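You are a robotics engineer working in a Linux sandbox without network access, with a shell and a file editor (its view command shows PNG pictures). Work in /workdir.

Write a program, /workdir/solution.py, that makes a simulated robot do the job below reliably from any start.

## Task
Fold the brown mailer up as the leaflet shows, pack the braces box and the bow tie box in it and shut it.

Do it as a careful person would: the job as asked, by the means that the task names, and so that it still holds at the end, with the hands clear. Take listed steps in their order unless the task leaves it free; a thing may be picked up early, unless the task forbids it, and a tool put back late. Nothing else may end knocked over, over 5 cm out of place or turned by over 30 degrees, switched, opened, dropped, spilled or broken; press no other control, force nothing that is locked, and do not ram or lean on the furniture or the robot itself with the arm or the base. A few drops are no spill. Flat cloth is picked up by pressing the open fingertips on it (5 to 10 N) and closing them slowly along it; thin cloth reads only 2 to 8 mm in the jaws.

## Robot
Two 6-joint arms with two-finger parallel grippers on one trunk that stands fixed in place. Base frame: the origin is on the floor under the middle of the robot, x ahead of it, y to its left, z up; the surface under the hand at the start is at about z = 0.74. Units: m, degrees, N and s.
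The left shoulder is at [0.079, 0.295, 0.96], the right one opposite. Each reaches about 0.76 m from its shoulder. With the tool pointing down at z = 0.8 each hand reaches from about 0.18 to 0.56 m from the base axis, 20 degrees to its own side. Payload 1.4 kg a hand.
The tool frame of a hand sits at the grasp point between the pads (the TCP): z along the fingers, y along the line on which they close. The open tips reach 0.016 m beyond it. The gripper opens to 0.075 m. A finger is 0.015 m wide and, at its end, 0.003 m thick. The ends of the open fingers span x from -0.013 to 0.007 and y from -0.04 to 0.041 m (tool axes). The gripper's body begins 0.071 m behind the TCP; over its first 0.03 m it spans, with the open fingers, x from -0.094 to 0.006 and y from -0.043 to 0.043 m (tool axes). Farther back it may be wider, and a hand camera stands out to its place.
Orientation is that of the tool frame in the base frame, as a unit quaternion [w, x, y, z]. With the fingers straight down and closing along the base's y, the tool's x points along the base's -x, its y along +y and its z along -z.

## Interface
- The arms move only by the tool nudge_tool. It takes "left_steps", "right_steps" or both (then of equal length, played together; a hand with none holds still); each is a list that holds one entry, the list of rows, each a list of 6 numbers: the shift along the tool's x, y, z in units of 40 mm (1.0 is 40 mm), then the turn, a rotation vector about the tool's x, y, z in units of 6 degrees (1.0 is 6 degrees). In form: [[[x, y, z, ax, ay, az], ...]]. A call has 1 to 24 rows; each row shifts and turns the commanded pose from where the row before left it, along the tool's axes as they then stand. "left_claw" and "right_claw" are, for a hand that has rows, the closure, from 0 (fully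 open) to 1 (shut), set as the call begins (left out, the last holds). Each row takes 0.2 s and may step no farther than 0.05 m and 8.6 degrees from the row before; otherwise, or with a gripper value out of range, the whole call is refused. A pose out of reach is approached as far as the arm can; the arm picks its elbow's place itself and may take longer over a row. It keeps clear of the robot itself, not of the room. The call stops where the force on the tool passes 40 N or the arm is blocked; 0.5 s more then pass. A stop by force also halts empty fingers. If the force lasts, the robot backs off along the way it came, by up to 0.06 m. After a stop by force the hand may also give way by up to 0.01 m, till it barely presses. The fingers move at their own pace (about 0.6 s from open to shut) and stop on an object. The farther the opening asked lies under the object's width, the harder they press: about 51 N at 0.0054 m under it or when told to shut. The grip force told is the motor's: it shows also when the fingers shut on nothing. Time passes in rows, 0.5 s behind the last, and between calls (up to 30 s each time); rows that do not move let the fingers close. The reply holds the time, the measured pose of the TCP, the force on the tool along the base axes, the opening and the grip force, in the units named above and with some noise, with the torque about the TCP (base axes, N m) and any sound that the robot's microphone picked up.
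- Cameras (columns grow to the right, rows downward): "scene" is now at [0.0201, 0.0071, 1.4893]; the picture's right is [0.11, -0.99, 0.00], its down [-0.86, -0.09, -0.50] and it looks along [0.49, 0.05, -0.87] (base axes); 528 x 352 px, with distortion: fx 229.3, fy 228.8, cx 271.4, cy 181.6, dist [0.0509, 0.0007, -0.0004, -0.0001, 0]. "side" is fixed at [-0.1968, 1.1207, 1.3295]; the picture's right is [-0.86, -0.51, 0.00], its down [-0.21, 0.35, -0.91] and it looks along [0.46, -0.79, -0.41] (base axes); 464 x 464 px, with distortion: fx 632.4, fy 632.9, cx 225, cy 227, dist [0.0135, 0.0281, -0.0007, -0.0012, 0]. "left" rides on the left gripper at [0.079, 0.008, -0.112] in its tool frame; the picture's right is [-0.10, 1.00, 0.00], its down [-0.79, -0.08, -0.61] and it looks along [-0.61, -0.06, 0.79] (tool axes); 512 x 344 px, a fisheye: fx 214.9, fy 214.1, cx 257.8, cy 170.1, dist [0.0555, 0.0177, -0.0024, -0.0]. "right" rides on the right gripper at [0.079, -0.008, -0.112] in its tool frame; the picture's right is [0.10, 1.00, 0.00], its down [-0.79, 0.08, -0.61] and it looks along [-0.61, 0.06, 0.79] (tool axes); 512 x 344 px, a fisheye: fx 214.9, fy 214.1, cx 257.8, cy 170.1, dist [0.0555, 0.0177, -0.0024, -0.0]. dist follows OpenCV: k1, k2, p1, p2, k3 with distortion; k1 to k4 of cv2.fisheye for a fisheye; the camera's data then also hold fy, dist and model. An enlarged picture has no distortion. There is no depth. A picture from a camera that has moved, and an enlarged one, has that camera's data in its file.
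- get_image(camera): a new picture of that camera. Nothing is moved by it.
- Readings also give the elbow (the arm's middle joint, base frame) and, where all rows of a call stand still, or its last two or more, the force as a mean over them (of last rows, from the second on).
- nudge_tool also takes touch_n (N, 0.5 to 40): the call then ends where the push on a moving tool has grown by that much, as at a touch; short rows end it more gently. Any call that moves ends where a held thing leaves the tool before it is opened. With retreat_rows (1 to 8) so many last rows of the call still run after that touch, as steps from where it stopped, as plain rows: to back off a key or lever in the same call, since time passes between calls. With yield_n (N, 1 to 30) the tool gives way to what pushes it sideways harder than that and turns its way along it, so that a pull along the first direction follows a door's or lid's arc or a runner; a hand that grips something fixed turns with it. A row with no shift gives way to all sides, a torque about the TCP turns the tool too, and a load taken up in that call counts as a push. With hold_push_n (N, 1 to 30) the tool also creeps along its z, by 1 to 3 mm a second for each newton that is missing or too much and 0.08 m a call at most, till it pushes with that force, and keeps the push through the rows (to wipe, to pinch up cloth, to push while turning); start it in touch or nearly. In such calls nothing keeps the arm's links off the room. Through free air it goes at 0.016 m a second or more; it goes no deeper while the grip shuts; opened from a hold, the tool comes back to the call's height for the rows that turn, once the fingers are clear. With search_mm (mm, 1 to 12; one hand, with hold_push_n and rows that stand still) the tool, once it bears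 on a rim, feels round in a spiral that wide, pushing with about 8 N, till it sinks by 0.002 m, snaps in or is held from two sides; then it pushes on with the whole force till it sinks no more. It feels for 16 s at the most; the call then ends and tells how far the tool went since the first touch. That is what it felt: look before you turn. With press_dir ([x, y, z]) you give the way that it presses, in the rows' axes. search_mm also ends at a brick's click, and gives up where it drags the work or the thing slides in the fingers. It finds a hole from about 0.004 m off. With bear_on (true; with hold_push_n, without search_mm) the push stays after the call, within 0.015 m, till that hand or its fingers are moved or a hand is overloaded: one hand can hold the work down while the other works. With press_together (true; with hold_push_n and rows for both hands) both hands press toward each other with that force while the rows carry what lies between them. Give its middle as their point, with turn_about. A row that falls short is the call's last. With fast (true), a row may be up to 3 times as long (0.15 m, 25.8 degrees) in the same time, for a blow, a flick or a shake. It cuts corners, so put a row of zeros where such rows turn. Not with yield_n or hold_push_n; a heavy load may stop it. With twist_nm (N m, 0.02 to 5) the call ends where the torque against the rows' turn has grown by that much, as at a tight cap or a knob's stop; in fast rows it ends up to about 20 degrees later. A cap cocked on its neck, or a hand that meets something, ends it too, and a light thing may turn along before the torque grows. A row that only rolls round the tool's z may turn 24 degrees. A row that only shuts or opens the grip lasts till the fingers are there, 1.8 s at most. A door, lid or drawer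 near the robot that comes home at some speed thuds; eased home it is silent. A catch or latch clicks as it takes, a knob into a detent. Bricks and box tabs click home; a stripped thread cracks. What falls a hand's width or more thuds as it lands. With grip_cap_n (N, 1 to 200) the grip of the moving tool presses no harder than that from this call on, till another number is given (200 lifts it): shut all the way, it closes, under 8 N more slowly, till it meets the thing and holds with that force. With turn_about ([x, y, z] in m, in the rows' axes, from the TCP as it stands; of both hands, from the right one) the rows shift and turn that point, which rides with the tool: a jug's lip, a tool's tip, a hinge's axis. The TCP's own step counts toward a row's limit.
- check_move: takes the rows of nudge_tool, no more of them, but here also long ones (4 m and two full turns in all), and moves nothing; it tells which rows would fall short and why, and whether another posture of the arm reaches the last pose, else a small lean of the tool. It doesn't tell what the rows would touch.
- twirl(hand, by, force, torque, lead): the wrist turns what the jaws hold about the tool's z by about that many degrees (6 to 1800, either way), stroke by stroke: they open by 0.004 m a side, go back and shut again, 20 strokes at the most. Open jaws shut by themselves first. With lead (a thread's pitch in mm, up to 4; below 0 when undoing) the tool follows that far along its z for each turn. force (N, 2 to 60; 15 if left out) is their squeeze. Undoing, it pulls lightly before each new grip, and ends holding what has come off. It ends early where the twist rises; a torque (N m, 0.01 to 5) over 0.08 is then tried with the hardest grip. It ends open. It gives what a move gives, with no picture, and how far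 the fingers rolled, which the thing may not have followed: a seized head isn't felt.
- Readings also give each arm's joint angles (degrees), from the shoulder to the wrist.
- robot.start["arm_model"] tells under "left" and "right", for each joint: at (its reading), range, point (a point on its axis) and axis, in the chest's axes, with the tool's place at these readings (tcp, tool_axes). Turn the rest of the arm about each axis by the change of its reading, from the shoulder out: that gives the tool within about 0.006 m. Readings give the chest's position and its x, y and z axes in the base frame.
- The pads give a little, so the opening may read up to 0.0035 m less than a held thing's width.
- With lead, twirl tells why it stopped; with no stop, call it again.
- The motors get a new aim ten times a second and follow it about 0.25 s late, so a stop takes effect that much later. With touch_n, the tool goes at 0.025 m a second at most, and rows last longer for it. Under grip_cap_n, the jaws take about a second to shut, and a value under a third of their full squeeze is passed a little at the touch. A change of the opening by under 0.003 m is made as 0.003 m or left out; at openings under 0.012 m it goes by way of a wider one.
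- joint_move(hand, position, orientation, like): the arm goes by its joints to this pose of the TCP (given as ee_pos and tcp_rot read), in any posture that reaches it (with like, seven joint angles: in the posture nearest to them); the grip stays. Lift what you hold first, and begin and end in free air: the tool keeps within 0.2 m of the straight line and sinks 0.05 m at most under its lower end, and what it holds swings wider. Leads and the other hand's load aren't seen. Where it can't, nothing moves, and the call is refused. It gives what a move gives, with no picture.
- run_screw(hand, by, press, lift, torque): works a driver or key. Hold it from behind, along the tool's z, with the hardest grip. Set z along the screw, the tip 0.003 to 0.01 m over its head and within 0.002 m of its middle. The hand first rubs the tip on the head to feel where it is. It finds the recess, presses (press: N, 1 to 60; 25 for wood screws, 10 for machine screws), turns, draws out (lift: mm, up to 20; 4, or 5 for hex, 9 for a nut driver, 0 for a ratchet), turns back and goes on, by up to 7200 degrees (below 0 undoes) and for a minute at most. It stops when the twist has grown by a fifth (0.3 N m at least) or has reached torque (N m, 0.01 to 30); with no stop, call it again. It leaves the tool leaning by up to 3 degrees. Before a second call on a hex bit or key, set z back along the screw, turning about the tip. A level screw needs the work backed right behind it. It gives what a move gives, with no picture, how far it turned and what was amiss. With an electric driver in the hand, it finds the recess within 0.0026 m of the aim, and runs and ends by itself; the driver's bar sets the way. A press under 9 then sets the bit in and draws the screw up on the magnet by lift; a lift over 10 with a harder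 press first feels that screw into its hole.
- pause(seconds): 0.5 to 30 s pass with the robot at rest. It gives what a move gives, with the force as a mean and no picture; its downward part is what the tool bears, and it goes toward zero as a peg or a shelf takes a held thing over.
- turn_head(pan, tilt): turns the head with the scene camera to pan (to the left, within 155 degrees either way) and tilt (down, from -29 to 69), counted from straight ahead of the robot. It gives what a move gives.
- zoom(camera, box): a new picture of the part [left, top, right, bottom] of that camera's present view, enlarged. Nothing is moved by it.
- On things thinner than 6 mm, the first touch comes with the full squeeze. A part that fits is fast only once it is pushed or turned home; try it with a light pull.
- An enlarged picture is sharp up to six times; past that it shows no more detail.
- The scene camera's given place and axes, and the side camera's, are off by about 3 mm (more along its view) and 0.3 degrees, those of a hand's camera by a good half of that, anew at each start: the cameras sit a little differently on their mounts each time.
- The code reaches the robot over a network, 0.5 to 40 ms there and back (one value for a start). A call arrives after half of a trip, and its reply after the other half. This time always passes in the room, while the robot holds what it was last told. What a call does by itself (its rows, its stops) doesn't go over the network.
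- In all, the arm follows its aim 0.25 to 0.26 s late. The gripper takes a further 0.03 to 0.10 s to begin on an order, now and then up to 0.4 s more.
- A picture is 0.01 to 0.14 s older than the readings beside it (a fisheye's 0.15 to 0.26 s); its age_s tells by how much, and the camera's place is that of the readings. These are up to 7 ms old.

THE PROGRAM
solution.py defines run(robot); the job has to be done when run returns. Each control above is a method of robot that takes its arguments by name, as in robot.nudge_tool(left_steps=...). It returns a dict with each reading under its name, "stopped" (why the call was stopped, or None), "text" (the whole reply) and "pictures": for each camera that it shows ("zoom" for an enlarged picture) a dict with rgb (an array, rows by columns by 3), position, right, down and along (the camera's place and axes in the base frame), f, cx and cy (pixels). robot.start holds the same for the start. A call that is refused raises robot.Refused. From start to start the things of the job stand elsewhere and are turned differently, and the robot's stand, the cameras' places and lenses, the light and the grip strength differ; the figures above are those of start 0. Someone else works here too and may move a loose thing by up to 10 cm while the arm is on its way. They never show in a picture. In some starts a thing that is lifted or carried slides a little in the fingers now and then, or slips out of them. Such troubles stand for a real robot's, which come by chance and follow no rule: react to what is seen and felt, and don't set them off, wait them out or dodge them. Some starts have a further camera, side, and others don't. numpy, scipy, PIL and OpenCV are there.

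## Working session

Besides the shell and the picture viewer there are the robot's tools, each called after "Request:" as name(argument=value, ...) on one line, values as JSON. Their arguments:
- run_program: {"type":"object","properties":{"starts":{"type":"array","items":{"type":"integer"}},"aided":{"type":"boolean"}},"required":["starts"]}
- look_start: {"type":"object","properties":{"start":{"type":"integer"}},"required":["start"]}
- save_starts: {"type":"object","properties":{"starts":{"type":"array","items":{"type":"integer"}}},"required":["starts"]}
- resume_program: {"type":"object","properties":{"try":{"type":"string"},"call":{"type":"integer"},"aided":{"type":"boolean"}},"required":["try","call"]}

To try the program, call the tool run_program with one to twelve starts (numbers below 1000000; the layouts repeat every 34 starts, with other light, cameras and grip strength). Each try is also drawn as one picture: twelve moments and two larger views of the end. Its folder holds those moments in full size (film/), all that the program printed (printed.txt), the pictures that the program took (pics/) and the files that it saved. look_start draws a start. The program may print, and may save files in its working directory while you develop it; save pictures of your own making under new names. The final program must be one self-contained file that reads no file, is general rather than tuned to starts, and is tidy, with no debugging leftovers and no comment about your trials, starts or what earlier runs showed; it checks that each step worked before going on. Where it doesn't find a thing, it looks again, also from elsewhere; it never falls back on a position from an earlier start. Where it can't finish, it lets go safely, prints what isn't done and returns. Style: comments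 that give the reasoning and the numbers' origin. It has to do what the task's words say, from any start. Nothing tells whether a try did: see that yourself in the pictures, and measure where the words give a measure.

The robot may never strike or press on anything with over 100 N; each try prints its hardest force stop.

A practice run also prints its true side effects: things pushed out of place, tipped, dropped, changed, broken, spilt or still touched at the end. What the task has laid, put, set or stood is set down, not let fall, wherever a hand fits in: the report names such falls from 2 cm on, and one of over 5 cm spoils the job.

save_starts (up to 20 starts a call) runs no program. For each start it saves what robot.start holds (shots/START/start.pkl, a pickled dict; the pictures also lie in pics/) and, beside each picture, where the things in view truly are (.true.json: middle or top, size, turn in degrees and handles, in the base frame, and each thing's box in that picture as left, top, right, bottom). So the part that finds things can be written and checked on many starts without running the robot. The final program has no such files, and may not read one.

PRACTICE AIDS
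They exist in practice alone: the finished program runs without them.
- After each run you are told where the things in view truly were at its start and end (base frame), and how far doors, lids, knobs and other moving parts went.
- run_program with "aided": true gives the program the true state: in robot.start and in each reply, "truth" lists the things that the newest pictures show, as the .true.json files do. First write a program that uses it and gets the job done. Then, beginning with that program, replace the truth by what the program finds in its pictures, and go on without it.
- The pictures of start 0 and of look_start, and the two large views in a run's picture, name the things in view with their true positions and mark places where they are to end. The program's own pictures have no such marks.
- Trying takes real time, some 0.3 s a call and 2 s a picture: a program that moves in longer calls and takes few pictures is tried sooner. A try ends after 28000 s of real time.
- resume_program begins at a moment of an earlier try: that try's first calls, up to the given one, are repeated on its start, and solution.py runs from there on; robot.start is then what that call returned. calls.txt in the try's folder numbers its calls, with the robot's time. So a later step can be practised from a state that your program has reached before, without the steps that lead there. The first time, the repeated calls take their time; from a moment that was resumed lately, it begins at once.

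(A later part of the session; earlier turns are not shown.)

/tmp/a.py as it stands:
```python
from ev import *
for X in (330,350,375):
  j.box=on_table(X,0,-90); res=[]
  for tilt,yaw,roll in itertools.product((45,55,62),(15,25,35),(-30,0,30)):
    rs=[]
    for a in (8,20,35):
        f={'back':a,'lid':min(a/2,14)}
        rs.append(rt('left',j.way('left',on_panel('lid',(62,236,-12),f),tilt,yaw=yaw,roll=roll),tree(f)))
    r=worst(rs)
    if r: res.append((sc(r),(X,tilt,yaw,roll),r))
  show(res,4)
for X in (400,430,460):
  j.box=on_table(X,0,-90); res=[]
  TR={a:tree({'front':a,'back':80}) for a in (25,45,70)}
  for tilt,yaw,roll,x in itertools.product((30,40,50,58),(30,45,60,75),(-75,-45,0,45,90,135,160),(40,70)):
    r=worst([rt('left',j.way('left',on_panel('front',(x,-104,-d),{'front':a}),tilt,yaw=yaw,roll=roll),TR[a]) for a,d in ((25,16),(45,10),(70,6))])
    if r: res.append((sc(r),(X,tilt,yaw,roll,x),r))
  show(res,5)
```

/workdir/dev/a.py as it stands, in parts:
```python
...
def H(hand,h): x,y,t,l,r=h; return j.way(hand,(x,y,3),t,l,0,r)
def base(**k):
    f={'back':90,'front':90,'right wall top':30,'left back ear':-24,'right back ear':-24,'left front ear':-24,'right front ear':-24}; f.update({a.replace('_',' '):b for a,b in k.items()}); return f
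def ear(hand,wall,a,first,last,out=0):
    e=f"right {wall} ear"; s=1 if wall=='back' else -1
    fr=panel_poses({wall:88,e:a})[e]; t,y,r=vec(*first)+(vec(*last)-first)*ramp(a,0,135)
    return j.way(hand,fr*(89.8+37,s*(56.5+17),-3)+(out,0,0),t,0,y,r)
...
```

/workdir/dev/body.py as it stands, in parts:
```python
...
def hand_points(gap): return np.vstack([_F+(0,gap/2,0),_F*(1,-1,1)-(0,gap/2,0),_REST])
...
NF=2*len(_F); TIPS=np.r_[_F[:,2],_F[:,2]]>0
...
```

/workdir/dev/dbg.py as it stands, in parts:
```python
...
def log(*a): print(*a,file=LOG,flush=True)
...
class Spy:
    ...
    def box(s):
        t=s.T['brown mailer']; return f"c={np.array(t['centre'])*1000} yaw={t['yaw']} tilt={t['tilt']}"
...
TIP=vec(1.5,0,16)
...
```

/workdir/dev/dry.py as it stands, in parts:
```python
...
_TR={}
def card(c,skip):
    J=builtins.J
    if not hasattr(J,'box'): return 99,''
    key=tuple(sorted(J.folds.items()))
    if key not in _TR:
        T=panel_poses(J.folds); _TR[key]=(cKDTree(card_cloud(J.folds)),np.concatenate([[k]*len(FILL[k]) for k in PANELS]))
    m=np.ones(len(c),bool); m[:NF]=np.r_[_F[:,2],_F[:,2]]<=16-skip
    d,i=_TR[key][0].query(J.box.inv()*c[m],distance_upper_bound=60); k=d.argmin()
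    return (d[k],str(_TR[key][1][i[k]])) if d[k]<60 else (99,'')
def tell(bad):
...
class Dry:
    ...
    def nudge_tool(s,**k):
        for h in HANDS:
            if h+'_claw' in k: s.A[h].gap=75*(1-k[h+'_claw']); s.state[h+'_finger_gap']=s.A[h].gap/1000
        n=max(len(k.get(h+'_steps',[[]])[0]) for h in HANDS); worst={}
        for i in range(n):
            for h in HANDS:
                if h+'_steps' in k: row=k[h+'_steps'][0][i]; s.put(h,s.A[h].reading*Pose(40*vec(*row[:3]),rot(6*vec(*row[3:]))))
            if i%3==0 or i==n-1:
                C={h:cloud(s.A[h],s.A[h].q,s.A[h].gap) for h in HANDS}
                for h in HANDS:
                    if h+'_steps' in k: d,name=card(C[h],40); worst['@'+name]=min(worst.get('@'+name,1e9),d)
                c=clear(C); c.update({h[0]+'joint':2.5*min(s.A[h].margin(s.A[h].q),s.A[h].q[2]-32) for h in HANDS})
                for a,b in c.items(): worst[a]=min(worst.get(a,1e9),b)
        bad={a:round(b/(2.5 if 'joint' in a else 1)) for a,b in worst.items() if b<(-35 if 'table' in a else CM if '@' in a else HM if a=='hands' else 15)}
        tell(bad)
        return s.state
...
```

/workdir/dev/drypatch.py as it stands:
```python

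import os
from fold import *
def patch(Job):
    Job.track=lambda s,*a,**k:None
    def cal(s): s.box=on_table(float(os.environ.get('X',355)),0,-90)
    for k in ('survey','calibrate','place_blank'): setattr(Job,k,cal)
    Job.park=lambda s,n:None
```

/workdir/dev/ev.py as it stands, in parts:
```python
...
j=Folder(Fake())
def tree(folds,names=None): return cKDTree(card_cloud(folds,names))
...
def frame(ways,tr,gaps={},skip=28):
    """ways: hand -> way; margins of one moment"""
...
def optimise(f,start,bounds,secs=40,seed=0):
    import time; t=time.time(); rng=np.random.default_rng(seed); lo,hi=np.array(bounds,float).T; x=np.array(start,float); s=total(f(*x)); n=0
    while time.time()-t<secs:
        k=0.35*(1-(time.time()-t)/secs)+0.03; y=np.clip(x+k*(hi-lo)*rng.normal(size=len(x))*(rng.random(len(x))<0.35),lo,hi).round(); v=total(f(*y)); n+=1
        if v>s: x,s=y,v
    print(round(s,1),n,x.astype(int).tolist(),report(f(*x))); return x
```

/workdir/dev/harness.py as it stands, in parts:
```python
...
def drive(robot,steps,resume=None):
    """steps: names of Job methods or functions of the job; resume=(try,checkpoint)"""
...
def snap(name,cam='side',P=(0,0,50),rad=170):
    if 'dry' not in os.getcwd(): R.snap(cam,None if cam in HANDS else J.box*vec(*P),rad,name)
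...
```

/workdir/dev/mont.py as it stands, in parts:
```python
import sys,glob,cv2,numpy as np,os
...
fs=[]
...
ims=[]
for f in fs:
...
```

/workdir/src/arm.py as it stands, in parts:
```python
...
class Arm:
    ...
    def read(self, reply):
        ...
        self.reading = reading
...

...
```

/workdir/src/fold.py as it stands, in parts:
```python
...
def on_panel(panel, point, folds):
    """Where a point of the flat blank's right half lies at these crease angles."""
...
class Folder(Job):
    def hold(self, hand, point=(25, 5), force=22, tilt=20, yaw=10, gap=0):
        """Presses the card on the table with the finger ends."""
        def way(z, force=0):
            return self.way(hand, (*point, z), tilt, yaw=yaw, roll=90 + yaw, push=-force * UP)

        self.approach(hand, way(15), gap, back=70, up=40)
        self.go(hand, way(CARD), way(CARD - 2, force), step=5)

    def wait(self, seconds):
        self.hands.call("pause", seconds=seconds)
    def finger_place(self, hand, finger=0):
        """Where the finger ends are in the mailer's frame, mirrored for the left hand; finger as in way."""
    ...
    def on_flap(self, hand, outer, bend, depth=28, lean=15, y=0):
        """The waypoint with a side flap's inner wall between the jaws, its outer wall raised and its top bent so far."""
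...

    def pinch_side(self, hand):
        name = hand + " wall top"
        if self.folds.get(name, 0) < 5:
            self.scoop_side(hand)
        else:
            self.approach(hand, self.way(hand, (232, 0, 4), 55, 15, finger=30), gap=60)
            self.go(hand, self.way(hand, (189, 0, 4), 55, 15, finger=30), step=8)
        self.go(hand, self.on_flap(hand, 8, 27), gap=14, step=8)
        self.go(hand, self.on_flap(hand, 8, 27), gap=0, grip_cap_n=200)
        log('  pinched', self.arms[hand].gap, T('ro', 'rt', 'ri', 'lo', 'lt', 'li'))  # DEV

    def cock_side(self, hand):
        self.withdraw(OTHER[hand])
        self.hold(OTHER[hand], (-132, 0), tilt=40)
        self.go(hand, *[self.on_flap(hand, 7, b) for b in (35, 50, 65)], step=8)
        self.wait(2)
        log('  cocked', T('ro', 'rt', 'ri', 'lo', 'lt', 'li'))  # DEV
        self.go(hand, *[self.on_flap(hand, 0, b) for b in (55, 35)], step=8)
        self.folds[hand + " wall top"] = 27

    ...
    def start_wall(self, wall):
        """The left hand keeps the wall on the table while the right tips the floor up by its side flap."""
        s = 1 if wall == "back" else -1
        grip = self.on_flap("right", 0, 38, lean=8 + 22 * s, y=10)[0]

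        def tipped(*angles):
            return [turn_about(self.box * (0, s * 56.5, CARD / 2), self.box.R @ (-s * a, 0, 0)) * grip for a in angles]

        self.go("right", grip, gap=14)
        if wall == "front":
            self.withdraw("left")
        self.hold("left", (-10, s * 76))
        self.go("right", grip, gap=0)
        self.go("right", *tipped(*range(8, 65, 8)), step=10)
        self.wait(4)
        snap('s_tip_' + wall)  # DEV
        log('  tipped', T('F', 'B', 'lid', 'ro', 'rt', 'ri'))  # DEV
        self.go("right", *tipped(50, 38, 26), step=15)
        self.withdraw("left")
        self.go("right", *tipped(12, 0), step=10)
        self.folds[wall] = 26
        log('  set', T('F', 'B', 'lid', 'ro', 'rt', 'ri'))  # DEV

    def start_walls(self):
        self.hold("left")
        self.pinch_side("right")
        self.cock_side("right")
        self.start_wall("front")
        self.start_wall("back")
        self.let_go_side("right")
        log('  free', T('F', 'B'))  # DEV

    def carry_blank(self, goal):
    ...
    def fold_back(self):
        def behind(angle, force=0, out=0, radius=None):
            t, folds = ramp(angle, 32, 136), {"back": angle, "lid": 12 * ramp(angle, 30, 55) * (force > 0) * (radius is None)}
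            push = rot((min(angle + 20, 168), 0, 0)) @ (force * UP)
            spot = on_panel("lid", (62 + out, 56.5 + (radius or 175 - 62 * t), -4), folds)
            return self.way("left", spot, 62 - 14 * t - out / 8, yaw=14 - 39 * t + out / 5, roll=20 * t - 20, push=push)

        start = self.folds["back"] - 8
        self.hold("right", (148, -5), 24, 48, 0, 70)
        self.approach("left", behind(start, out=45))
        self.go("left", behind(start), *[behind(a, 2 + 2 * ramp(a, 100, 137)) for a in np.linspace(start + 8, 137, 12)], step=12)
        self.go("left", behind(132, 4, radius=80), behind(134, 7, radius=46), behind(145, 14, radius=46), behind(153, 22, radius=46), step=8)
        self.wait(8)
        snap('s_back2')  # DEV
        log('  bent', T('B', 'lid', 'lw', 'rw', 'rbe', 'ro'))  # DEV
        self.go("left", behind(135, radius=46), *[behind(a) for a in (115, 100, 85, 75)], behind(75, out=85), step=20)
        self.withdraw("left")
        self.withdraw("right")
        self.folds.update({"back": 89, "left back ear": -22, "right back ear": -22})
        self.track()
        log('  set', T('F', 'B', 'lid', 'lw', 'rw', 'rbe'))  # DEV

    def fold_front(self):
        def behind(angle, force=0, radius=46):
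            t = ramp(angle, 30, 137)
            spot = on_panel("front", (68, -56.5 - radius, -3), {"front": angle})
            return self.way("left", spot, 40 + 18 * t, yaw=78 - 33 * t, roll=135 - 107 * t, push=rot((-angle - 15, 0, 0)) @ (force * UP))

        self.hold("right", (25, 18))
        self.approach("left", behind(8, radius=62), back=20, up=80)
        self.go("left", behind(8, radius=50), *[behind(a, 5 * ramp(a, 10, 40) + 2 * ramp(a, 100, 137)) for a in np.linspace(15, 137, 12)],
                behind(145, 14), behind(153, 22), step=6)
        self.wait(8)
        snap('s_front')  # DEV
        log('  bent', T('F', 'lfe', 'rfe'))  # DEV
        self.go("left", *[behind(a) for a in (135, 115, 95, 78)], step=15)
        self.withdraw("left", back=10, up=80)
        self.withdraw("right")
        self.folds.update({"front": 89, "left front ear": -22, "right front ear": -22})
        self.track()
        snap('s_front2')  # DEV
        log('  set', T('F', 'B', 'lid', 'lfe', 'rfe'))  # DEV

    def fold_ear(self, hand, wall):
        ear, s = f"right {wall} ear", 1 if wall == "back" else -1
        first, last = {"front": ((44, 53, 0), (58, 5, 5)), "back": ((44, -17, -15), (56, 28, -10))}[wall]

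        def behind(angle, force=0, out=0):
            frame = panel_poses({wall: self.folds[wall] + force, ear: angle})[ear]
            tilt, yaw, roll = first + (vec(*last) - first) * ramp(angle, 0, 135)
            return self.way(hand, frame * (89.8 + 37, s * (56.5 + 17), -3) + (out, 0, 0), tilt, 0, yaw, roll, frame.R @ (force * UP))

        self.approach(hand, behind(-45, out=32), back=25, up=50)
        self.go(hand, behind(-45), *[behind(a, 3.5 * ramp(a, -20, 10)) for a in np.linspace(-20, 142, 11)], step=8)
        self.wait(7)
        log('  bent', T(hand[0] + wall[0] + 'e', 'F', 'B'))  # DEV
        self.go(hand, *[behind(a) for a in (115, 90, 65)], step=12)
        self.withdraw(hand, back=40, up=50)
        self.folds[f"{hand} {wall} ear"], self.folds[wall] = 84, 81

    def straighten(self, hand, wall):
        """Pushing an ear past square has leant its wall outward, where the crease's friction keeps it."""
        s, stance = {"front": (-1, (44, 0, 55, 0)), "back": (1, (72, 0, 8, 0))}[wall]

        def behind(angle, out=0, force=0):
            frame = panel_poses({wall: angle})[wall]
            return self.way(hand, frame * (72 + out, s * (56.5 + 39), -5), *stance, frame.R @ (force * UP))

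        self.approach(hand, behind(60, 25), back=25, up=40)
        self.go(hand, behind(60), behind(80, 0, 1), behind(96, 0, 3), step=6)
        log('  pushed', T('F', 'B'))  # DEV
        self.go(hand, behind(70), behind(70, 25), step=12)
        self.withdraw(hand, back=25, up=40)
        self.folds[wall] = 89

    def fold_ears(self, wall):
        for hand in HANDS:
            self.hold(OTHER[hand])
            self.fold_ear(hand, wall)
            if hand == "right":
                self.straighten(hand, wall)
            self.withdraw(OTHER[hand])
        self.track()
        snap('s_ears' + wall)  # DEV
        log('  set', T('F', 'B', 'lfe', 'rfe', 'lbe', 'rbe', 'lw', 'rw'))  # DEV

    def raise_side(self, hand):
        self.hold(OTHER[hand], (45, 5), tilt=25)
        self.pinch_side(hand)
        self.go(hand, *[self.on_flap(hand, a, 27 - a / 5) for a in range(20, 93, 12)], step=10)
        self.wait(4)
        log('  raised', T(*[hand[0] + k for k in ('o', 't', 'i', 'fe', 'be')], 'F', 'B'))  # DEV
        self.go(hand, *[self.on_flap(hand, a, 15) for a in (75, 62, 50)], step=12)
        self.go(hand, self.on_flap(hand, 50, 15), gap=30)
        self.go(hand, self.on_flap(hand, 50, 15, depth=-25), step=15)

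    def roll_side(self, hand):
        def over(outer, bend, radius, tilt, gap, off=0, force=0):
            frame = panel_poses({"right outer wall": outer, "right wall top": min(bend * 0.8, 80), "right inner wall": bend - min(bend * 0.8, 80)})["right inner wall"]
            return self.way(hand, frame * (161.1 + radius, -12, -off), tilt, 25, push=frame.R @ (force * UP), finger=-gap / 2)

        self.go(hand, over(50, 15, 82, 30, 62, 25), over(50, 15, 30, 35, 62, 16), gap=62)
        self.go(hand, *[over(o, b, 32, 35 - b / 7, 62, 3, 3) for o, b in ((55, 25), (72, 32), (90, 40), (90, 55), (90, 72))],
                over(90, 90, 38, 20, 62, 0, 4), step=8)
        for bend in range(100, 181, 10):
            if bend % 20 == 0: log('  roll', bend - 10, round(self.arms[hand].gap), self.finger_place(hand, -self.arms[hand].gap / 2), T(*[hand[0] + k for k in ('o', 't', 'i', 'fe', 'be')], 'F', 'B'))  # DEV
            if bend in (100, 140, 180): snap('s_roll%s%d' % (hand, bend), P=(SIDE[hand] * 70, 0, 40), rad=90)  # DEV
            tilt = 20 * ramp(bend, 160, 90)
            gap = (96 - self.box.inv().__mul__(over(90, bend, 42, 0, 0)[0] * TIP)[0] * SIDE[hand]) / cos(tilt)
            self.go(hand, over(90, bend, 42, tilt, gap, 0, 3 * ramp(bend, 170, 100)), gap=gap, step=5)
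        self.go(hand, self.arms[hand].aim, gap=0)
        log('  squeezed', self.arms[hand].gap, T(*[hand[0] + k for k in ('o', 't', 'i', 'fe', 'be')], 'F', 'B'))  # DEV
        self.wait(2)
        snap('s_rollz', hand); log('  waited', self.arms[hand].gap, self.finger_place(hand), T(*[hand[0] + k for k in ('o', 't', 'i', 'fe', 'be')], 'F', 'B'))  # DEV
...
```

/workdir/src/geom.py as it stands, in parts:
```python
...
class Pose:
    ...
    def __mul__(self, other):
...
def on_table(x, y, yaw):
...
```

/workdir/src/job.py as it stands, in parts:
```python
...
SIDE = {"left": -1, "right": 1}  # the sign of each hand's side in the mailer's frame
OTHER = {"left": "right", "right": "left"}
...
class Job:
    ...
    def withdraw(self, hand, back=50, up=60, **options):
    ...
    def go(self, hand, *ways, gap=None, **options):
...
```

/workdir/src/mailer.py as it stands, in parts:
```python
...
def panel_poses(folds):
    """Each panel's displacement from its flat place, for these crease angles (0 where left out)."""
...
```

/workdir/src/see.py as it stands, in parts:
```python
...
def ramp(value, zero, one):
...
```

```bash
cd /workdir && cat > dev/b.py <<'E'
from a import *
E84=dict(left_front_ear=84,right_front_ear=84,left_back_ear=84,right_back_ear=84)
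TALL=['lid','tuck','left wing','right wing','back','front','left back ear','left front ear']
def over(outer,bend,radius,tilt,gap,lean,y,off=0):
    top=min(bend*0.9,88); fr=panel_poses({"right outer wall":outer,"right wall top":top,"right inner wall":bend-top})["right inner wall"]
    return j.way('right',fr*(161.1+radius,y,-off),tilt,lean,finger=-gap/2)
if sys.argv[1]=='r':
    T=tree(base(**E84),TALL); j.box=on_table(380,0,-90)
    def f(*x):
        h=H('left',x[:5]); l1,y1,l2,y2=x[5:]
        fr=[frame({'left':h,'right':j.on_flap('right',o,b,lean=l1,y=y1)},T,skip=10) for o,b in ((8,27),(50,22),(90,18))]
        fr+=[frame({'left':h,'right':over(o,b,r,t,g,l2,y2)},T,{'right':g},skip=10) for o,b,r,t,g in ((90,55,32,27,62),(90,90,38,20,62),(90,130,42,8,40),(90,180,42,0,10))]
        return fr
    optimise(f,(50,15,22,18,95,15,0,25,-12),[(10,65),(-15,35),(5,35),(0,30),(40,150),(5,30),(-20,15),(10,35),(-20,15)],150)
else:
    for wall,s,X,st in (('front',-1,445,(44,0,55,0,72,39)),('back',1,380,(72,0,8,0,72,39))):
        j.box=on_table(X,0,-90); TT={a:tree(base(**E84,**{wall:a})) for a in (80,100)}
        def f(t,l,y,r,x,hh):
            def w(a,out=0): return j.way('right',panel_poses({wall:a})[wall]*(x+out,s*(56.5+hh),-5),t,l,y,r)
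            return [frame({'left':H('left',(52,15,10,18,95)),'right':w(a,o)},TT[b],skip=22) for a,o,b in ((62,25,80),(62,0,80),(80,0,80),(100,0,100))]
        optimise(f,st,[(25,85),(0,0.1),(-40,90),(-60,120),(55,80),(25,45)],70)
E
cd dev; (python3 b.py r & python3 b.py s; wait)
```

```text
18.3 2184 [48, 0, 90, 31, 80, 45] {'lcard': [17, 17, 17, 11], 'rcard': [32, 24, 15, 20], '_h': [70, 64, 55, 45]}
1.8 2128 [68, 0, -12, 10, 80, 41] {'lcard': [9, 9, 9, 1], 'rj': [19, 19, 19, 19], 'rtab': [27, 27, 33, 35], 'rcard': [31, 15, 10, 12]}
9.3 2797 [33, 30, 33, 20, 91, 30, -13, 35, 3] {'ltab': [36, 36, 36, 36, 36, 36, 36], 'lcard': [13, 13, 13, 13, 13, 13, 13], 'rtab': [35, 124, 139, 99, 85, 71, 60], 'rcard': [40, 40, 27, 25, 21, 20, 19], '_h': [70, 70, 20, 53, 36, 29, 36]}
```

```bash
cd /workdir && cat > dev/c.py <<'E'
from a import *
E84=dict(left_front_ear=84,right_front_ear=84,left_back_ear=84,right_back_ear=84)
T1=tree(base(**E84,back=98),[p for p in PANELS if p!='floor']); T2=tree(base(**E84,front=98),[p for p in PANELS if p!='floor'])
def st(wall,a):
    s,k={'front':(-1,(48,0,85,30)),'back':(1,(68,0,-10,10))}[wall]
    return j.way('right',panel_poses({wall:a})[wall]*(76,s*(56.5+42),-5),*k)
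def f(*h):
    j.box=on_table(380,0,-90); L=H('left',h)
    fr=[frame({'left':L,'right':st('back',98)},{'left':T1,'right':None},skip=5),frame({'left':L,'right':ear('right','back',142,(54,-20,23),(57,32,0))},{'left':T2,'right':None},skip=5)]
    j.box=on_table(445,0,-90); L=H('left',h)
    return fr+[frame({'left':L,'right':st('front',98)},None),frame({'left':L,'right':ear('right','front',142,(41,80,12),(61,10,19))},None)]
optimise(f,(52,12,12,24,95),[(10,65),(-15,35),(0,35),(0,35),(40,150)],40)
E
cd dev; python3 c.py
```

```text
12.1 1839 [61, 10, 7, 20, 93] {'lcard': [7, 10], 'rj': [19, 39, 28, 33], 'rtab': [36, 30, 72, 24], '_h': [70, 70, 47, 65]}
```

```bash
cd /workdir && python3 - <<'E'
s=open('src/fold.py').read()
def rep(a,b):
    global s
    assert a in s,a
    s=s.replace(a,b)
rep('''point=(25, 5), force=22, tilt=20, yaw=10, gap=0):''','''point=(58, 10), tilt=8, lean=21, gap=0, force=22):''')
rep('''self.way(hand, (*point, z), tilt, yaw=yaw, roll=90 + yaw, push=-force * UP)''','''self.way(hand, (*point, z), tilt, lean, roll=92, push=-force * UP)''')
rep('''self.hold(OTHER[hand], (-132, 0), tilt=40)''','''self.hold(OTHER[hand], (-132, 0), 40, 5)''')
rep('''self.hold("left", (-10, s * 76))''','''self.hold("left", (-10, s * 76), 20, 3)''')
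rep('''        self.hold("left")
        self.pinch_side("right")''','''        self.hold("left", (25, 5), 20, 3)
        self.pinch_side("right")''')
rep('''self.hold("right", (148, -5), 24, 48, 0, 70)''','''self.hold("right", (148, -5), 48, 0, 70)''')
rep('''self.hold("right", (25, 18))''','''self.hold("right", (52, 32))''')
rep('''{"front": ((44, 53, 0), (58, 5, 5)), "back": ((44, -17, -15), (56, 28, -10))}''','''{"front": ((41, 80, 12), (60, 10, 19)), "back": ((52, -20, 20), (57, 32, 0))}''')
rep('''{"front": (-1, (44, 0, 55, 0)), "back": (1, (72, 0, 8, 0))}''','''{"front": (-1, (48, 0, 85, 30)), "back": (1, (68, 0, -10, 10))}''')
rep('''frame * (72 + out, s * (56.5 + 39), -5)''','''frame * (76 + out, s * (56.5 + 41), -5)''')
rep('''    def pinch_side(self, hand):''','''    def pinch_side(self, hand, **grip):''')
rep('''self.on_flap(hand, 8, 27), gap=14''','''self.on_flap(hand, 8, 27, **grip), gap=14''')
rep('''self.on_flap(hand, 8, 27), gap=0''','''self.on_flap(hand, 8, 27, **grip), gap=0''')
i=s.index('    def raise_side')
s=s[:i]+'''    def raise_side(self, hand):
        grip = dict(lean=30, y=-12)
        self.hold(OTHER[hand], (33, 28), 33, 20)
        self.pinch_side(hand, **grip)
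        self.go(hand, *[self.on_flap(hand, a, 27 - a / 9, **grip) for a in range(20, 93, 12)], step=10)
        self.wait(4)
        log('  raised', T(*[hand[0] + k for k in ('o', 't', 'i', 'fe', 'be')], 'F', 'B'))  # DEV
        self.go(hand, *[self.on_flap(hand, a, 20, **grip) for a in (75, 62, 50)], step=12)
        self.go(hand, self.on_flap(hand, 50, 20, **grip), gap=30)
        self.go(hand, self.on_flap(hand, 50, 20, depth=-25, **grip), step=15)

    def over(self, hand, outer, bend, radius, tilt, gap, off=0, force=0):
        top = min(bend * 0.9, 88)
        frame = panel_poses({"right outer wall": outer, "right wall top": top, "right inner wall": bend - top})["right inner wall"]
        return self.way(hand, frame * (161.1 + radius, 0, -off), tilt, 33, push=frame.R @ (force * UP), finger=-gap / 2)

    def roll_side(self, hand):
        over = lambda *a: self.over(hand, *a)
        self.go(hand, over(50, 20, 82, 30, 62, 25), over(50, 20, 30, 35, 62, 16), gap=62)
        self.go(hand, *[over(o, b, 32, 35 - b / 7, 62, 3, 3) for o, b in ((55, 25), (72, 32), (90, 40), (90, 55), (90, 72))],
                over(90, 90, 38, 20, 62, 0, 4), step=8)
        for bend in range(100, 151, 10):
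            tilt = 20 * ramp(bend, 160, 90)
            gap = (96 - self.box.inv().__mul__(over(90, bend, 42, 0, 0)[0] * TIP)[0] * SIDE[hand]) / cos(tilt)
            self.go(hand, over(90, bend, 42, tilt, gap, 0, 3 * ramp(bend, 170, 100)), gap=gap, step=5)
            log('  roll', bend, round(self.arms[hand].gap), self.finger_place(hand, -self.arms[hand].gap / 2), T(*[hand[0] + k for k in ('o', 't', 'i', 'fe', 'be')], 'F', 'B'))  # DEV
'''
open('src/fold.py','w').write(s)
E
cat > solution.py <<'E'
import sys; sys.path.insert(0,'/workdir/dev')
from harness import *
def carry(j,x): j.carry_blank(on_table(x,0,-90))
def tuck(j,hand):
    k=[hand[0]+k for k in ('o','t','i','fe','be')]+['F','B']
    for gap in (25,20,16,12.5):
        j.go(hand,j.way(hand,(96-gap/2,0,21),0,33),gap=gap,step=5); log(gap,round(j.arms[hand].gap,1),j.finger_place(hand),T(*k))
    for cap in (4,7,12):
        j.go(hand,j.arms[hand].aim,gap=0,grip_cap_n=cap); j.wait(1); log('cap',cap,round(j.arms[hand].gap,1),j.finger_place(hand),T(*k))
    snap('s_t',hand); snap('s_t2',P=(SIDE[hand]*80,0,20),rad=70)
    j.go(hand,j.arms[hand].aim,gap=25); j.wait(1); log('open',T(*k))
def run(robot): drive(robot,['fold_front',('fold_ears','front'),(carry,372),('fold_ears','back'),('raise_side','right'),('roll_side','right'),(tuck,'right')],('056_start33','carry_440'))
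E
python3 dev/dry.py 33 2>&1 | tail -50
```

```text
fold_front:143/hold:14/approach:136 {'JUMP tuck': 17}
fold_front:143/hold:15 {'@floor': 10}
fold_front:144/approach:136 {'JUMP hands': 26}
fold_front:145 {'hands': 20}
fold_front:145 {'@left front ear': 2, '@left outer wall': 2}
fold_front:150 {'@left front ear': 2}
fold_front:152/withdraw:142/rest:23 {'JUMP tuck': 17}
fold_ears:192/hold:15 {'@front': 1}
fold_ears:193/fold_ear:168 {'@left front ear': 5}
fold_ears:193/fold_ear:168 {'@front': 6}
fold_ears:196/withdraw:141 {'@front': 0}
fold_ears:193/fold_ear:168 {'@right front ear': 6}
carry_blank:107/pinch_side:54 {'@right inner wall': 10}
carry_blank:107/pinch_side:55 {'@right inner wall': 9}
carry_blank:112/let_go_side:69 {'@right inner wall': 9}
carry_blank:112/let_go_side:70 {'@right inner wall': 9}
fold_ears:193/fold_ear:167/approach:137 {'ljoint': 3}
fold_ears:193/fold_ear:168 {'@left back ear': 10}
fold_ears:193/fold_ear:168 {'@left wing': 5}
fold_ears:193/fold_ear:171 {'@left wing': 9}
fold_ears:193/fold_ear:168 {'@right back ear': 9, '@right inner wall': 10}
fold_ears:195/straighten:183/approach:136 {'JUMP right wing': 3}
fold_ears:195/straighten:184 {'@right wing': 2}
fold_ears:195/straighten:186 {'@right wing': 7}
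fold_ears:195/straighten:187/withdraw:142/rest:23 {'JUMP right wing': 1}
raise_side:203/hold:15 {'@front': 8, '@left front ear': 1, '@floor': 1}
raise_side:204/pinch_side:54 {'@right inner wall': 10}
raise_side:204/pinch_side:55 {'@right inner wall': 6}
raise_side:204/pinch_side:56 {'@right inner wall': 9}
roll_side:225 {'@right front ear': 8}
 {'@right front ear': 3}
dry ok
```

```bash
cd /workdir && echo "    Arm.give=lambda s,q,f:0*q" >> dev/drypatch.py && sed -i "s/-35 if 'table' in a/3 if 'table' in a/" dev/dry.py && CM=8 python3 dev/dry.py 33 2>&1 | tail -50
```

```text
fold_front:143/hold:14/approach:136 {'JUMP tuck': 17}
fold_front:144/approach:136 {'JUMP hands': 25}
fold_front:152/withdraw:142/rest:23 {'JUMP tuck': 17}
fold_ears:192/hold:15 {'@front': 5}
fold_ears:193/fold_ear:168 {'@left front ear': 1}
fold_ears:196/withdraw:141 {'@front': 7}
fold_ears:193/fold_ear:168 {'@right front ear': 3}
fold_ears:193/fold_ear:167/approach:137 {'ljoint': 3}
fold_ears:193/fold_ear:168 {'@right inner wall': 7}
fold_ears:195/straighten:183/approach:136 {'JUMP right wing': 3}
fold_ears:195/straighten:184 {'@right wing': 5}
fold_ears:195/straighten:186 {'@right wing': 7}
fold_ears:195/straighten:187/withdraw:142/rest:23 {'JUMP right wing': 1}
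raise_side:204/pinch_side:55 {'@right inner wall': 6}
raise_side:205 {'hands': 24}
roll_side:225 {'@right front ear': 7}
 {'@right front ear': 3}
dry ok
```

```bash
cd /workdir && python3 - <<'E'
s=open('dev/dry.py').read()
s=s.replace('''    return (d[k],str(_TR[key][1][i[k]])) if d[k]<60 else (99,'')''','''    n=np.nonzero(m)[0][k]; part='finger' if n<NF else 'wrist' if n>=len(_HP) else 'cam' if _HP[n,0]>10 else 'body'
    return (d[k],str(_TR[key][1][i[k]])+'/'+part) if d[k]<60 else (99,'')''').replace('_TR={}','_TR={}; _HP=hand_points(0)')
open('dev/dry.py','w').write(s)
s=open('src/fold.py').read()
s=s.replace('tilt=8, lean=21, gap=0','tilt=8, lean=19, gap=0')
s=s.replace('''behind(60, 25), back=25, up=40)''','''behind(60, 25), back=60, up=25)''').replace('''        self.withdraw(hand, back=25, up=40)
        self.folds[wall] = 89''','''        self.withdraw(hand, back=60, up=25)
        self.folds[wall] = 89''').replace('behind(96, 0, 3)','behind(95, 0, 3)')
open('src/fold.py','w').write(s)
E
CM=8 python3 dev/dry.py 33 2>&1 | tail -50
```

```text
fold_front:143/hold:14/approach:136 {'JUMP tuck/finger': 15}
fold_front:152/withdraw:142/rest:23 {'JUMP tuck/finger': 13}
fold_ears:192/hold:15 {'@front/body': 6}
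fold_ears:193/fold_ear:168 {'@left front ear/finger': 1}
fold_ears:193/fold_ear:168 {'@right front ear/finger': 3}
fold_ears:195/straighten:187/withdraw:141 {'rplat': 1}
fold_ears:196/withdraw:141 {'@front/body': 6}
fold_ears:192/hold:14/approach:136 {'JUMP tuck/finger': 19}
fold_ears:193/fold_ear:167/approach:137 {'ljoint': 3}
fold_ears:193/fold_ear:168 {'@right inner wall/body': 7}
fold_ears:195/straighten:184 {'@right wing/finger': 4}
fold_ears:195/straighten:186 {'@right wing/body': 7}
fold_ears:196/withdraw:142/rest:23 {'JUMP tuck/body': 19}
raise_side:204/pinch_side:55 {'@right inner wall/finger': 6}
raise_side:205 {'hands': 24}
roll_side:225 {'@right front ear/finger': 7}
 {'@right front ear/finger': 3}
dry ok
```

```bash
cd /workdir && python3 - <<'E'
s=open('src/fold.py').read()
s=s.replace('''s, stance = {"front": (-1, (48, 0, 85, 30)), "back": (1, (68, 0, -10, 10))}[wall]''','''s, stance, back = {"front": (-1, (48, 0, 85, 30), 20), "back": (1, (68, 0, -10, 10), 60)}[wall]''')
s=s.replace('back=60, up=25)','back=back, up=55 - back / 2)')
open('src/fold.py','w').write(s)
E
CM=3 python3 dev/dry.py 33 2>&1 | tail -50
```

```text
fold_front:143/hold:14/approach:136 {'JUMP tuck/finger': 15}
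fold_front:152/withdraw:142/rest:23 {'JUMP tuck/finger': 13}
fold_ears:193/fold_ear:168 {'@left front ear/finger': 1}
fold_ears:193/fold_ear:168 {'@right front ear/finger': 3}
fold_ears:192/hold:14/approach:136 {'JUMP tuck/finger': 19}
fold_ears:193/fold_ear:167/approach:137 {'ljoint': 3}
fold_ears:196/withdraw:142/rest:23 {'JUMP tuck/body': 19}
raise_side:205 {'hands': 24}
 {'@right front ear/finger': 3}
dry ok
```

Request:
resume_program(try="056_start33", call=163, aided=true)

```text
start 33: the program crashed; ended at 315 s after 34 calls; force stops 0; side effects: wj mailer is still touched; picture: runs/057_start33/film.png
truly, at the start (base frame, m): brown mailer middle [0.35, -0.066, 0.741], turned -94.0 degrees; braces box middle [0.349, -0.449, 0.749], turned 81.0 degrees; brown mailer inside top [0.354, -0.066, 0.743], turned -94.0 degrees; bow tie box middle [0.418, 0.261, 0.749], turned -157.0 degrees; brown mailer right inner wall middle [0.336, -0.256, 0.741], turned to 0.0 degrees (shut 90.0, open 0.0); brown mailer left wall top middle [0.362, 0.092, 0.741], turned to 0.0 degrees (shut 90.0, open 0.0); brown mailer left outer wall middle [0.359, 0.058, 0.741], turned to -0.0 degrees (shut 90.0, open 0.0); brown mailer left front ear middle [0.273, 0.055, 0.741], turned to -0.0 degrees (shut 90.0, open 0.0); brown mailer right wall top middle [0.338, -0.223, 0.741], turned to 0.0 degrees (shut 90.0, open 0.0); brown mailer left inner wall middle [0.364, 0.125, 0.741], turned to 0.0 degrees (shut 90.0, open 0.0); brown mailer right outer wall middle [0.341, -0.189, 0.741], turned to -0.0 degrees (shut 90.0, open 0.0); brown mailer right back ear middle [0.427, -0.187, 0.741], turned to 0.0 degrees (shut 90.0, open 0.0); brown mailer left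 back ear middle [0.444, 0.042, 0.741], turned to 0.0 degrees (shut 90.0, open 0.0); brown mailer right front ear middle [0.256, -0.174, 0.741], turned to -0.0 degrees (shut 90.0, open 0.0); brown mailer front wall middle [0.263, -0.059, 0.741], turned to -0.0 degrees (shut 90.0, open 0.0); brown mailer back wall middle [0.437, -0.072, 0.741], turned to -0.0 degrees (shut 90.0, open 0.0)
truly, at the end (base frame, m): brown mailer middle [0.464, 0.014, 0.741], turned -107.0 degrees; braces box middle [0.349, -0.449, 0.749], turned 81.0 degrees; brown mailer inside top [0.468, 0.012, 0.743], turned -107.0 degrees; bow tie box middle [0.419, 0.371, 0.749], turned -179.0 degrees; brown mailer left outer wall middle [0.5, 0.132, 0.742], turned to 0.0 degrees (shut 90.0, open 0.0); brown mailer back wall middle [0.521, -0.003, 0.772], turned to 84.9 degrees (shut 90.0, open 0.0); brown mailer left back ear middle [0.563, 0.102, 0.77], turned to -23.7 degrees (shut 90.0, open 0.0); brown mailer left front ear middle [0.426, 0.132, 0.775], turned to 60.1 degrees (shut 90.0, open 0.0); brown mailer left wall top middle [0.51, 0.165, 0.742], turned to -0.0 degrees (shut 90.0, open 0.0); brown mailer front wall middle [0.385, 0.037, 0.757], turned to 30.5 degrees (shut 90.0, open 0.0); brown mailer left lid wing middle [0.558, 0.095, 0.858], turned to 0.1 degrees (shut 90.0, open 0.0); brown mailer lid middle [0.527, -0.005, 0.857], turned to 0.8 degrees (shut 90.0, open 0.0); brown mailer left inner wall middle [0.519, 0.197, 0.742], turned to 0.0 degrees (shut 90.0, open 0.0); brown mailer right back ear middle [0.498, -0.114, 0.77], turned to -24.7 degrees (shut 90.0, open 0.0); brown mailer right outer wall middle [0.428, -0.105, 0.742], turned to 0.0 degrees (shut 90.0, open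 0.0); brown mailer right front ear middle [0.353, -0.073, 0.756], turned to 0.0 degrees (shut 90.0, open 0.0)
truly, parts that move: brown mailer right inner wall turns from 90 (shut) to 0 (open) degrees: 0 at the start, 0 to 14.3 on the way, 1.1 at the end; brown mailer left wall top turns from 90 (shut) to 0 (open) degrees: 0 at the start, -0.1 to 0 on the way, -0 at the end; brown mailer left outer wall turns from 90 (shut) to 0 (open) degrees: -0 at the start, -0 to 3.8 on the way, 0 at the end; brown mailer left front ear turns from 90 (shut) to 0 (open) degrees: -0 at the start, -0 to 104.1 on the way, 60.1 at the end; brown mailer right wall top turns from 90 (shut) to 0 (open) degrees: 0 at the start, -0.1 to 57.6 on the way, 28.9 at the end; brown mailer left inner wall turns from 90 (shut) to 0 (open) degrees: 0 at the start, 0 to 0 on the way, 0 at the end; brown mailer right outer wall turns from 90 (shut) to 0 (open) degrees: -0 at the start, -0.2 to 10.8 on the way, 0 at the end; brown mailer right back ear turns from 90 (shut) to 0 (open) degrees: 0 at the start, -49.2 to 0.1 on the way, -24.7 at the end
Traceback (most recent call last):
  File "solution.py", line 12, in run
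    def run(robot): drive(robot,['fold_front',('fold_ears','front'),(carry,372),('fold_ears','back'),('raise_side','right'),('roll_side','right'),(tuck,'right')],('056_start33','carry_440'))
                    ~~~~~^^^^^^^^^^^^^^^^^^^^^^^^^^^^^^^^^^^^^^^^^^^^^^^^^^^^^^^^^^^^^^^^^^^^^^^^^^^^^^^^^^^^^^^^^^^^^^^^^^^^^^^^^^^^^^^^^^^^^^^^^^^^^^^^^^^^^^^^^^^^^^^^^^^^^^^^^^^^^^^^^^^^^
  File "/workdir/dev/harness.py", line 18, in drive
    try: getattr(j,f)(*a) if isinstance(f,str) else f(j,*a)
         ~~~~~~~~~~~~^^^^
  File "/workdir/src/fold.py", line 193, in fold_ears
    self.fold_ear(hand, wall)
    ~~~~~~~~~~~~~^^^^^^^^^^^^
  File "/workdir/src/fold.py", line 167, in fold_ear
    self.approach(hand, behind(-45, out=32), back=25, up=50)
    ~~~~~~~~~~~~~^^^^^^^^^^^^^^^^^^^^^^^^^^^^^^^^^^^^^^^^^^^
  File "/workdir/src/job.py", line 136, in approach
    self.hands.jump(hand, self.staging(hand, way[0], back, up))
    ~~~~~~~~~~~~~~~^^^^^^^^^^^^^^^^^^^^^^^^^^^^^^^^^^^^^^^^^^^^
  File "/workdir/src/arm.py", line 128, in jump
    reply = self.call("joint_move", hand=hand, position=(command.p / 1000).tolist(), orientation=[w, x, y, z],
  File "/workdir/src/arm.py", line 117, in call
    reply = getattr(self.robot, name)(**arguments)
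  File "/workdir/dev/dbg.py", line 19, in f
    s.n+=1; r=getattr(s.r,name)(**k); s.note(r)
              ~~~~~~~~~~~~~~~~~^^^^^
Refused: it found no way there; nothing moved
```

```bash
cd /workdir && dev/L; G=0.7 python3 dev/mont.py m 3 0.9 's_earsb*' 's_t*'
```

```text
  bent [463,14,0 y-106 t0] F=70 lfe=2 rfe=0
  track [ 471.6    9.1 -107.3] [464,14,0 y-107 t0] 
  set [464,14,0 y-107 t0] F=40 B=85 lid=1 lfe=1 rfe=0
== fold_front call 180 t 277
  bent [464,14,0 y-107 t0] lfe=104 F=24 B=85
Traceback (most recent call last):
  File "solution.py", line 12, in run
    def run(robot): drive(robot,['fold_front',('fold_ears','front'),(carry,372),('fold_ears','back'),('raise_side','right'),('roll_side','right'),(tuck,'right')],('056_start33','carry_440'))
                    ~~~~~^^^^^^^^^^^^^^^^^^^^^^^^^^^^^^^^^^^^^^^^^^^^^^^^^^^^^^^^^^^^^^^^^^^^^^^^^^^^^^^^^^^^^^^^^^^^^^^^^^^^^^^^^^^^^^^^^^^^^^^^^^^^^^^^^^^^^^^^^^^^^^^^^^^^^^^^^^^^^^^^^^^^^
  File "/workdir/dev/harness.py", line 18, in drive
    try: getattr(j,f)(*a) if isinstance(f,str) else f(j,*a)
         ~~~~~~~~~~~~^^^^
  File "/workdir/src/fold.py", line 193, in fold_ears
    self.fold_ear(hand, wall)Traceback (most recent call last):
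  File "/workdir/dev/mont.py", line 14, in <module>
    cv2.imwrite('/workdir/v/'+out+'.png',np.vstack([np.hstack(ims[i:i+cols]) for i in range(0,len(ims),cols)])); print(run,len(fs))
                                         ~~~~~~~~~^^^^^^^^^^^^^^^^^^^^^^^^^^^^^^^^^^^^^^^^^^^^^^^^^^^^^^^^^^^^
ValueError: need at least one array to concatenate
```

View /workdir/v/m.png

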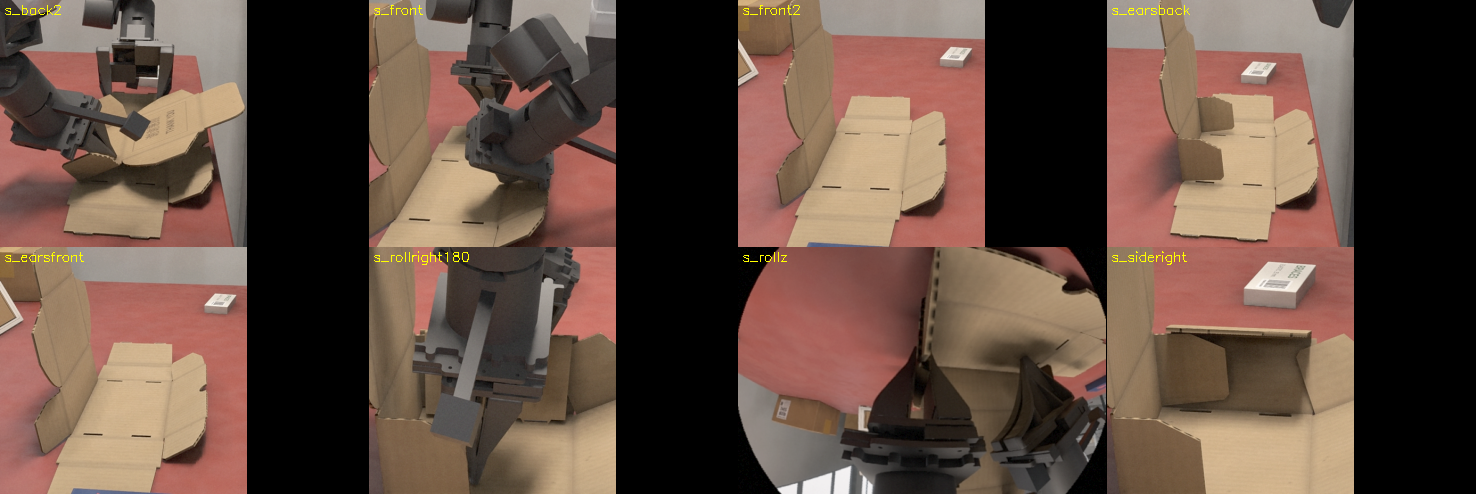

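```bash
cd /workdir && sed -i 's/^ims=\[\]/ims=[]; os.path.exists("\/workdir\/v\/"+out+".png") and os.remove("\/workdir\/v\/"+out+".png")/' dev/mont.py; sed -i 's/grep -A12 Traceback $d\/printed.txt/grep -A40 Traceback $d\/printed.txt | grep -E "^  File|Error|Refused" | tail -6 | cut -c1-150/' dev/L; ls runs/057_start33/film; G=0.7 python3 dev/mont.py m 3 1 's_front.png' 'film/0[1-3]*'
```

```text
00_77s.png
01_90s.png
02_103s.png
03_122s.png
04_135s.png
05_152s.png
06_170s.png
07_190s.png
08_212s.png
09_249s.png
10_280s.png
11_315s.png
/workdir/runs/057_start33 4
```

View /workdir/v/m.png

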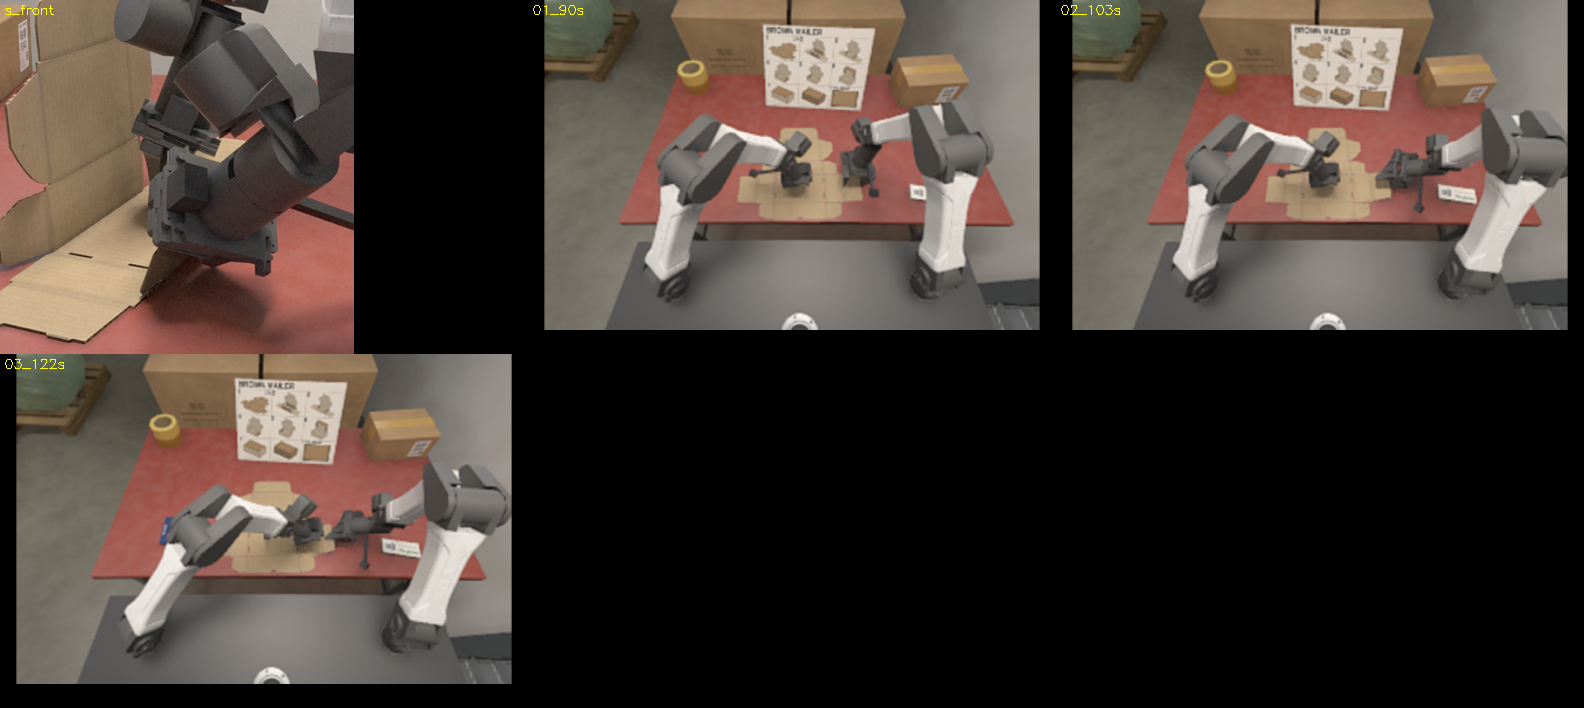

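```bash
cd /workdir && cat > dev/c.py <<'E'
from a import *
E84=dict(left_front_ear=84,right_front_ear=84,left_back_ear=84,right_back_ear=84)
NF_=[p for p in PANELS if p!='floor']
if sys.argv[1]=='f':
    AA=(8,40,80,115,152)
    TW={a:tree(base(front=max(a,26),left_front_ear=-40*(a>140),right_front_ear=-40*(a>140)),NF_) for a in AA}
    TL=tree(base(front=0,left_front_ear=0,right_front_ear=0),['lid','tuck','left wing','back','left back ear','left outer wall','left inner wall'])
    def f(*x):
        j.box=on_table(x[-1],0,-90); px=x[5]
        def p(a):
            t,y,r=vec(*x[6:9])+(vec(*x[9:12])-x[6:9])*ramp(a,30,137)
            return j.way("left",on_panel("front",(px,-56.5-46,-3),{"front":a}),t,yaw=y,roll=r)
        fr=[frame({'right':H('right',x[:5]),'left':p(a)},{'right':TW[a],'left':TL},skip={'right':5,'left':30}) for a in AA]
        return fr+[{'_h':(100-(px+x[0]))/0.8*0.6}]
    optimise(f,(15,28,22,15,95,45,40,78,135,58,45,28,445),[(-10,40),(15,36),(5,38),(0,28),(40,150),(22,68),(25,60),(50,100),(60,170),(40,75),(10,80),(-20,100),(430,455)],150)
else:
    T1=tree(base(**E84,back=95),NF_); T2=tree(base(**E84,front=95),NF_)
    def st(wall,a):
        s,k={'front':(-1,(48,0,85,30)),'back':(1,(68,0,-10,10))}[wall]
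        return j.way('right',panel_poses({wall:a})[wall]*(76,s*(56.5+42),-5),*k)
    def f(*h):
        j.box=on_table(380,0,-90); L=H('left',h)
        fr=[frame({'left':L,'right':st('back',98)},{'left':T1,'right':None},skip=5),frame({'left':L,'right':ear('right','back',142,(54,-20,23),(57,32,0))},{'left':T2,'right':None},skip=5)]
        j.box=on_table(445,0,-90); L=H('left',h)
        return fr+[frame({'left':L,'right':st('front',98)},None),frame({'left':L,'right':ear('right','front',142,(41,80,12),(61,10,19))},None)]
    optimise(f,(15,12,20,18,95),[(0,20),(-15,35),(0,40),(0,35),(40,150)],100)
E
cd dev; (python3 c.py f & python3 c.py h; wait)
```

```text
13.5 5156 [20, 35, 14, 25, 94] {'lcard': [10, 9], 'rj': [19, 39, 28, 33], 'rtab': [36, 30, 72, 24], '_h': [60, 45, 35, 43]}
8.5 4123 [8, 25, 22, 16, 105, 64, 42, 50, 144, 61, 30, 0, 455] {'rcard': [14, 14, 14, 10, 8], 'ltab': [41, 52, 42, 53, 31], 'lplat': [33, 60, 84, 94, 121], '_h': [54, 40, 25, 36, 49, 21]}
```

```bash
cd /workdir && python3 - <<'E'
s=open('src/fold.py').read()
def rep(a,b):
    global s
    assert a in s,a
    s=s.replace(a,b)
rep('''point=(58, 10), tilt=8, lean=19, gap=0, force=22):''','''point, tilt, lean, roll=92, gap=0, force=28):''')
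rep('''tilt, lean, roll=92, push=-force * UP)''','''tilt, lean, roll=roll, push=-force * UP)''')
rep('''self.hold("right", (148, -5), 48, 0, 70)''','''self.hold("right", (148, -5), 48, 0, gap=70)''')
rep('''self.hold("right", (52, 32))''','''self.hold("right", (8, 25), 22, 16, 105)''')
rep('''self.hold(OTHER[hand])
            self.fold_ear''','''self.hold(OTHER[hand], (20, 32), 14, 24)
            self.fold_ear''')
rep('''(68, -56.5 - radius, -3)''','''(64, -56.5 - radius, -3)''')
rep('''40 + 18 * t, yaw=78 - 33 * t, roll=135 - 107 * t''','''42 + 19 * t, yaw=55 - 25 * t, roll=140 - 135 * t''')
rep('''        self.go(hand, way(CARD), way(CARD - 2, force), step=5)
''','''        self.go(hand, way(CARD), way(CARD - 2, force), step=5)
        log('  hold', self.finger_place(hand), self.arms[hand].force)  # DEV
''')
open('src/fold.py','w').write(s)
E
CM=4 python3 dev/dry.py 33 2>&1 | tail -50
```

```text
fold_front:151 {'hands': 25}
fold_front:152/withdraw:141 {'hands': 25}
fold_ears:194/fold_ear:169 {'@left front ear/finger': 1}
fold_ears:197/withdraw:142/rest:23 {'JUMP tuck/finger': 19}
fold_ears:194/fold_ear:169 {'@right front ear/finger': 3}
fold_ears:193/hold:14/approach:136 {'JUMP right wing/finger': 8}
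fold_ears:194/fold_ear:168/approach:137 {'ljoint': 3}
fold_ears:197/withdraw:142/rest:23 {'JUMP left wing/finger': 8}
raise_side:206 {'hands': 24}
 {'@right front ear/finger': 3}
dry ok
```

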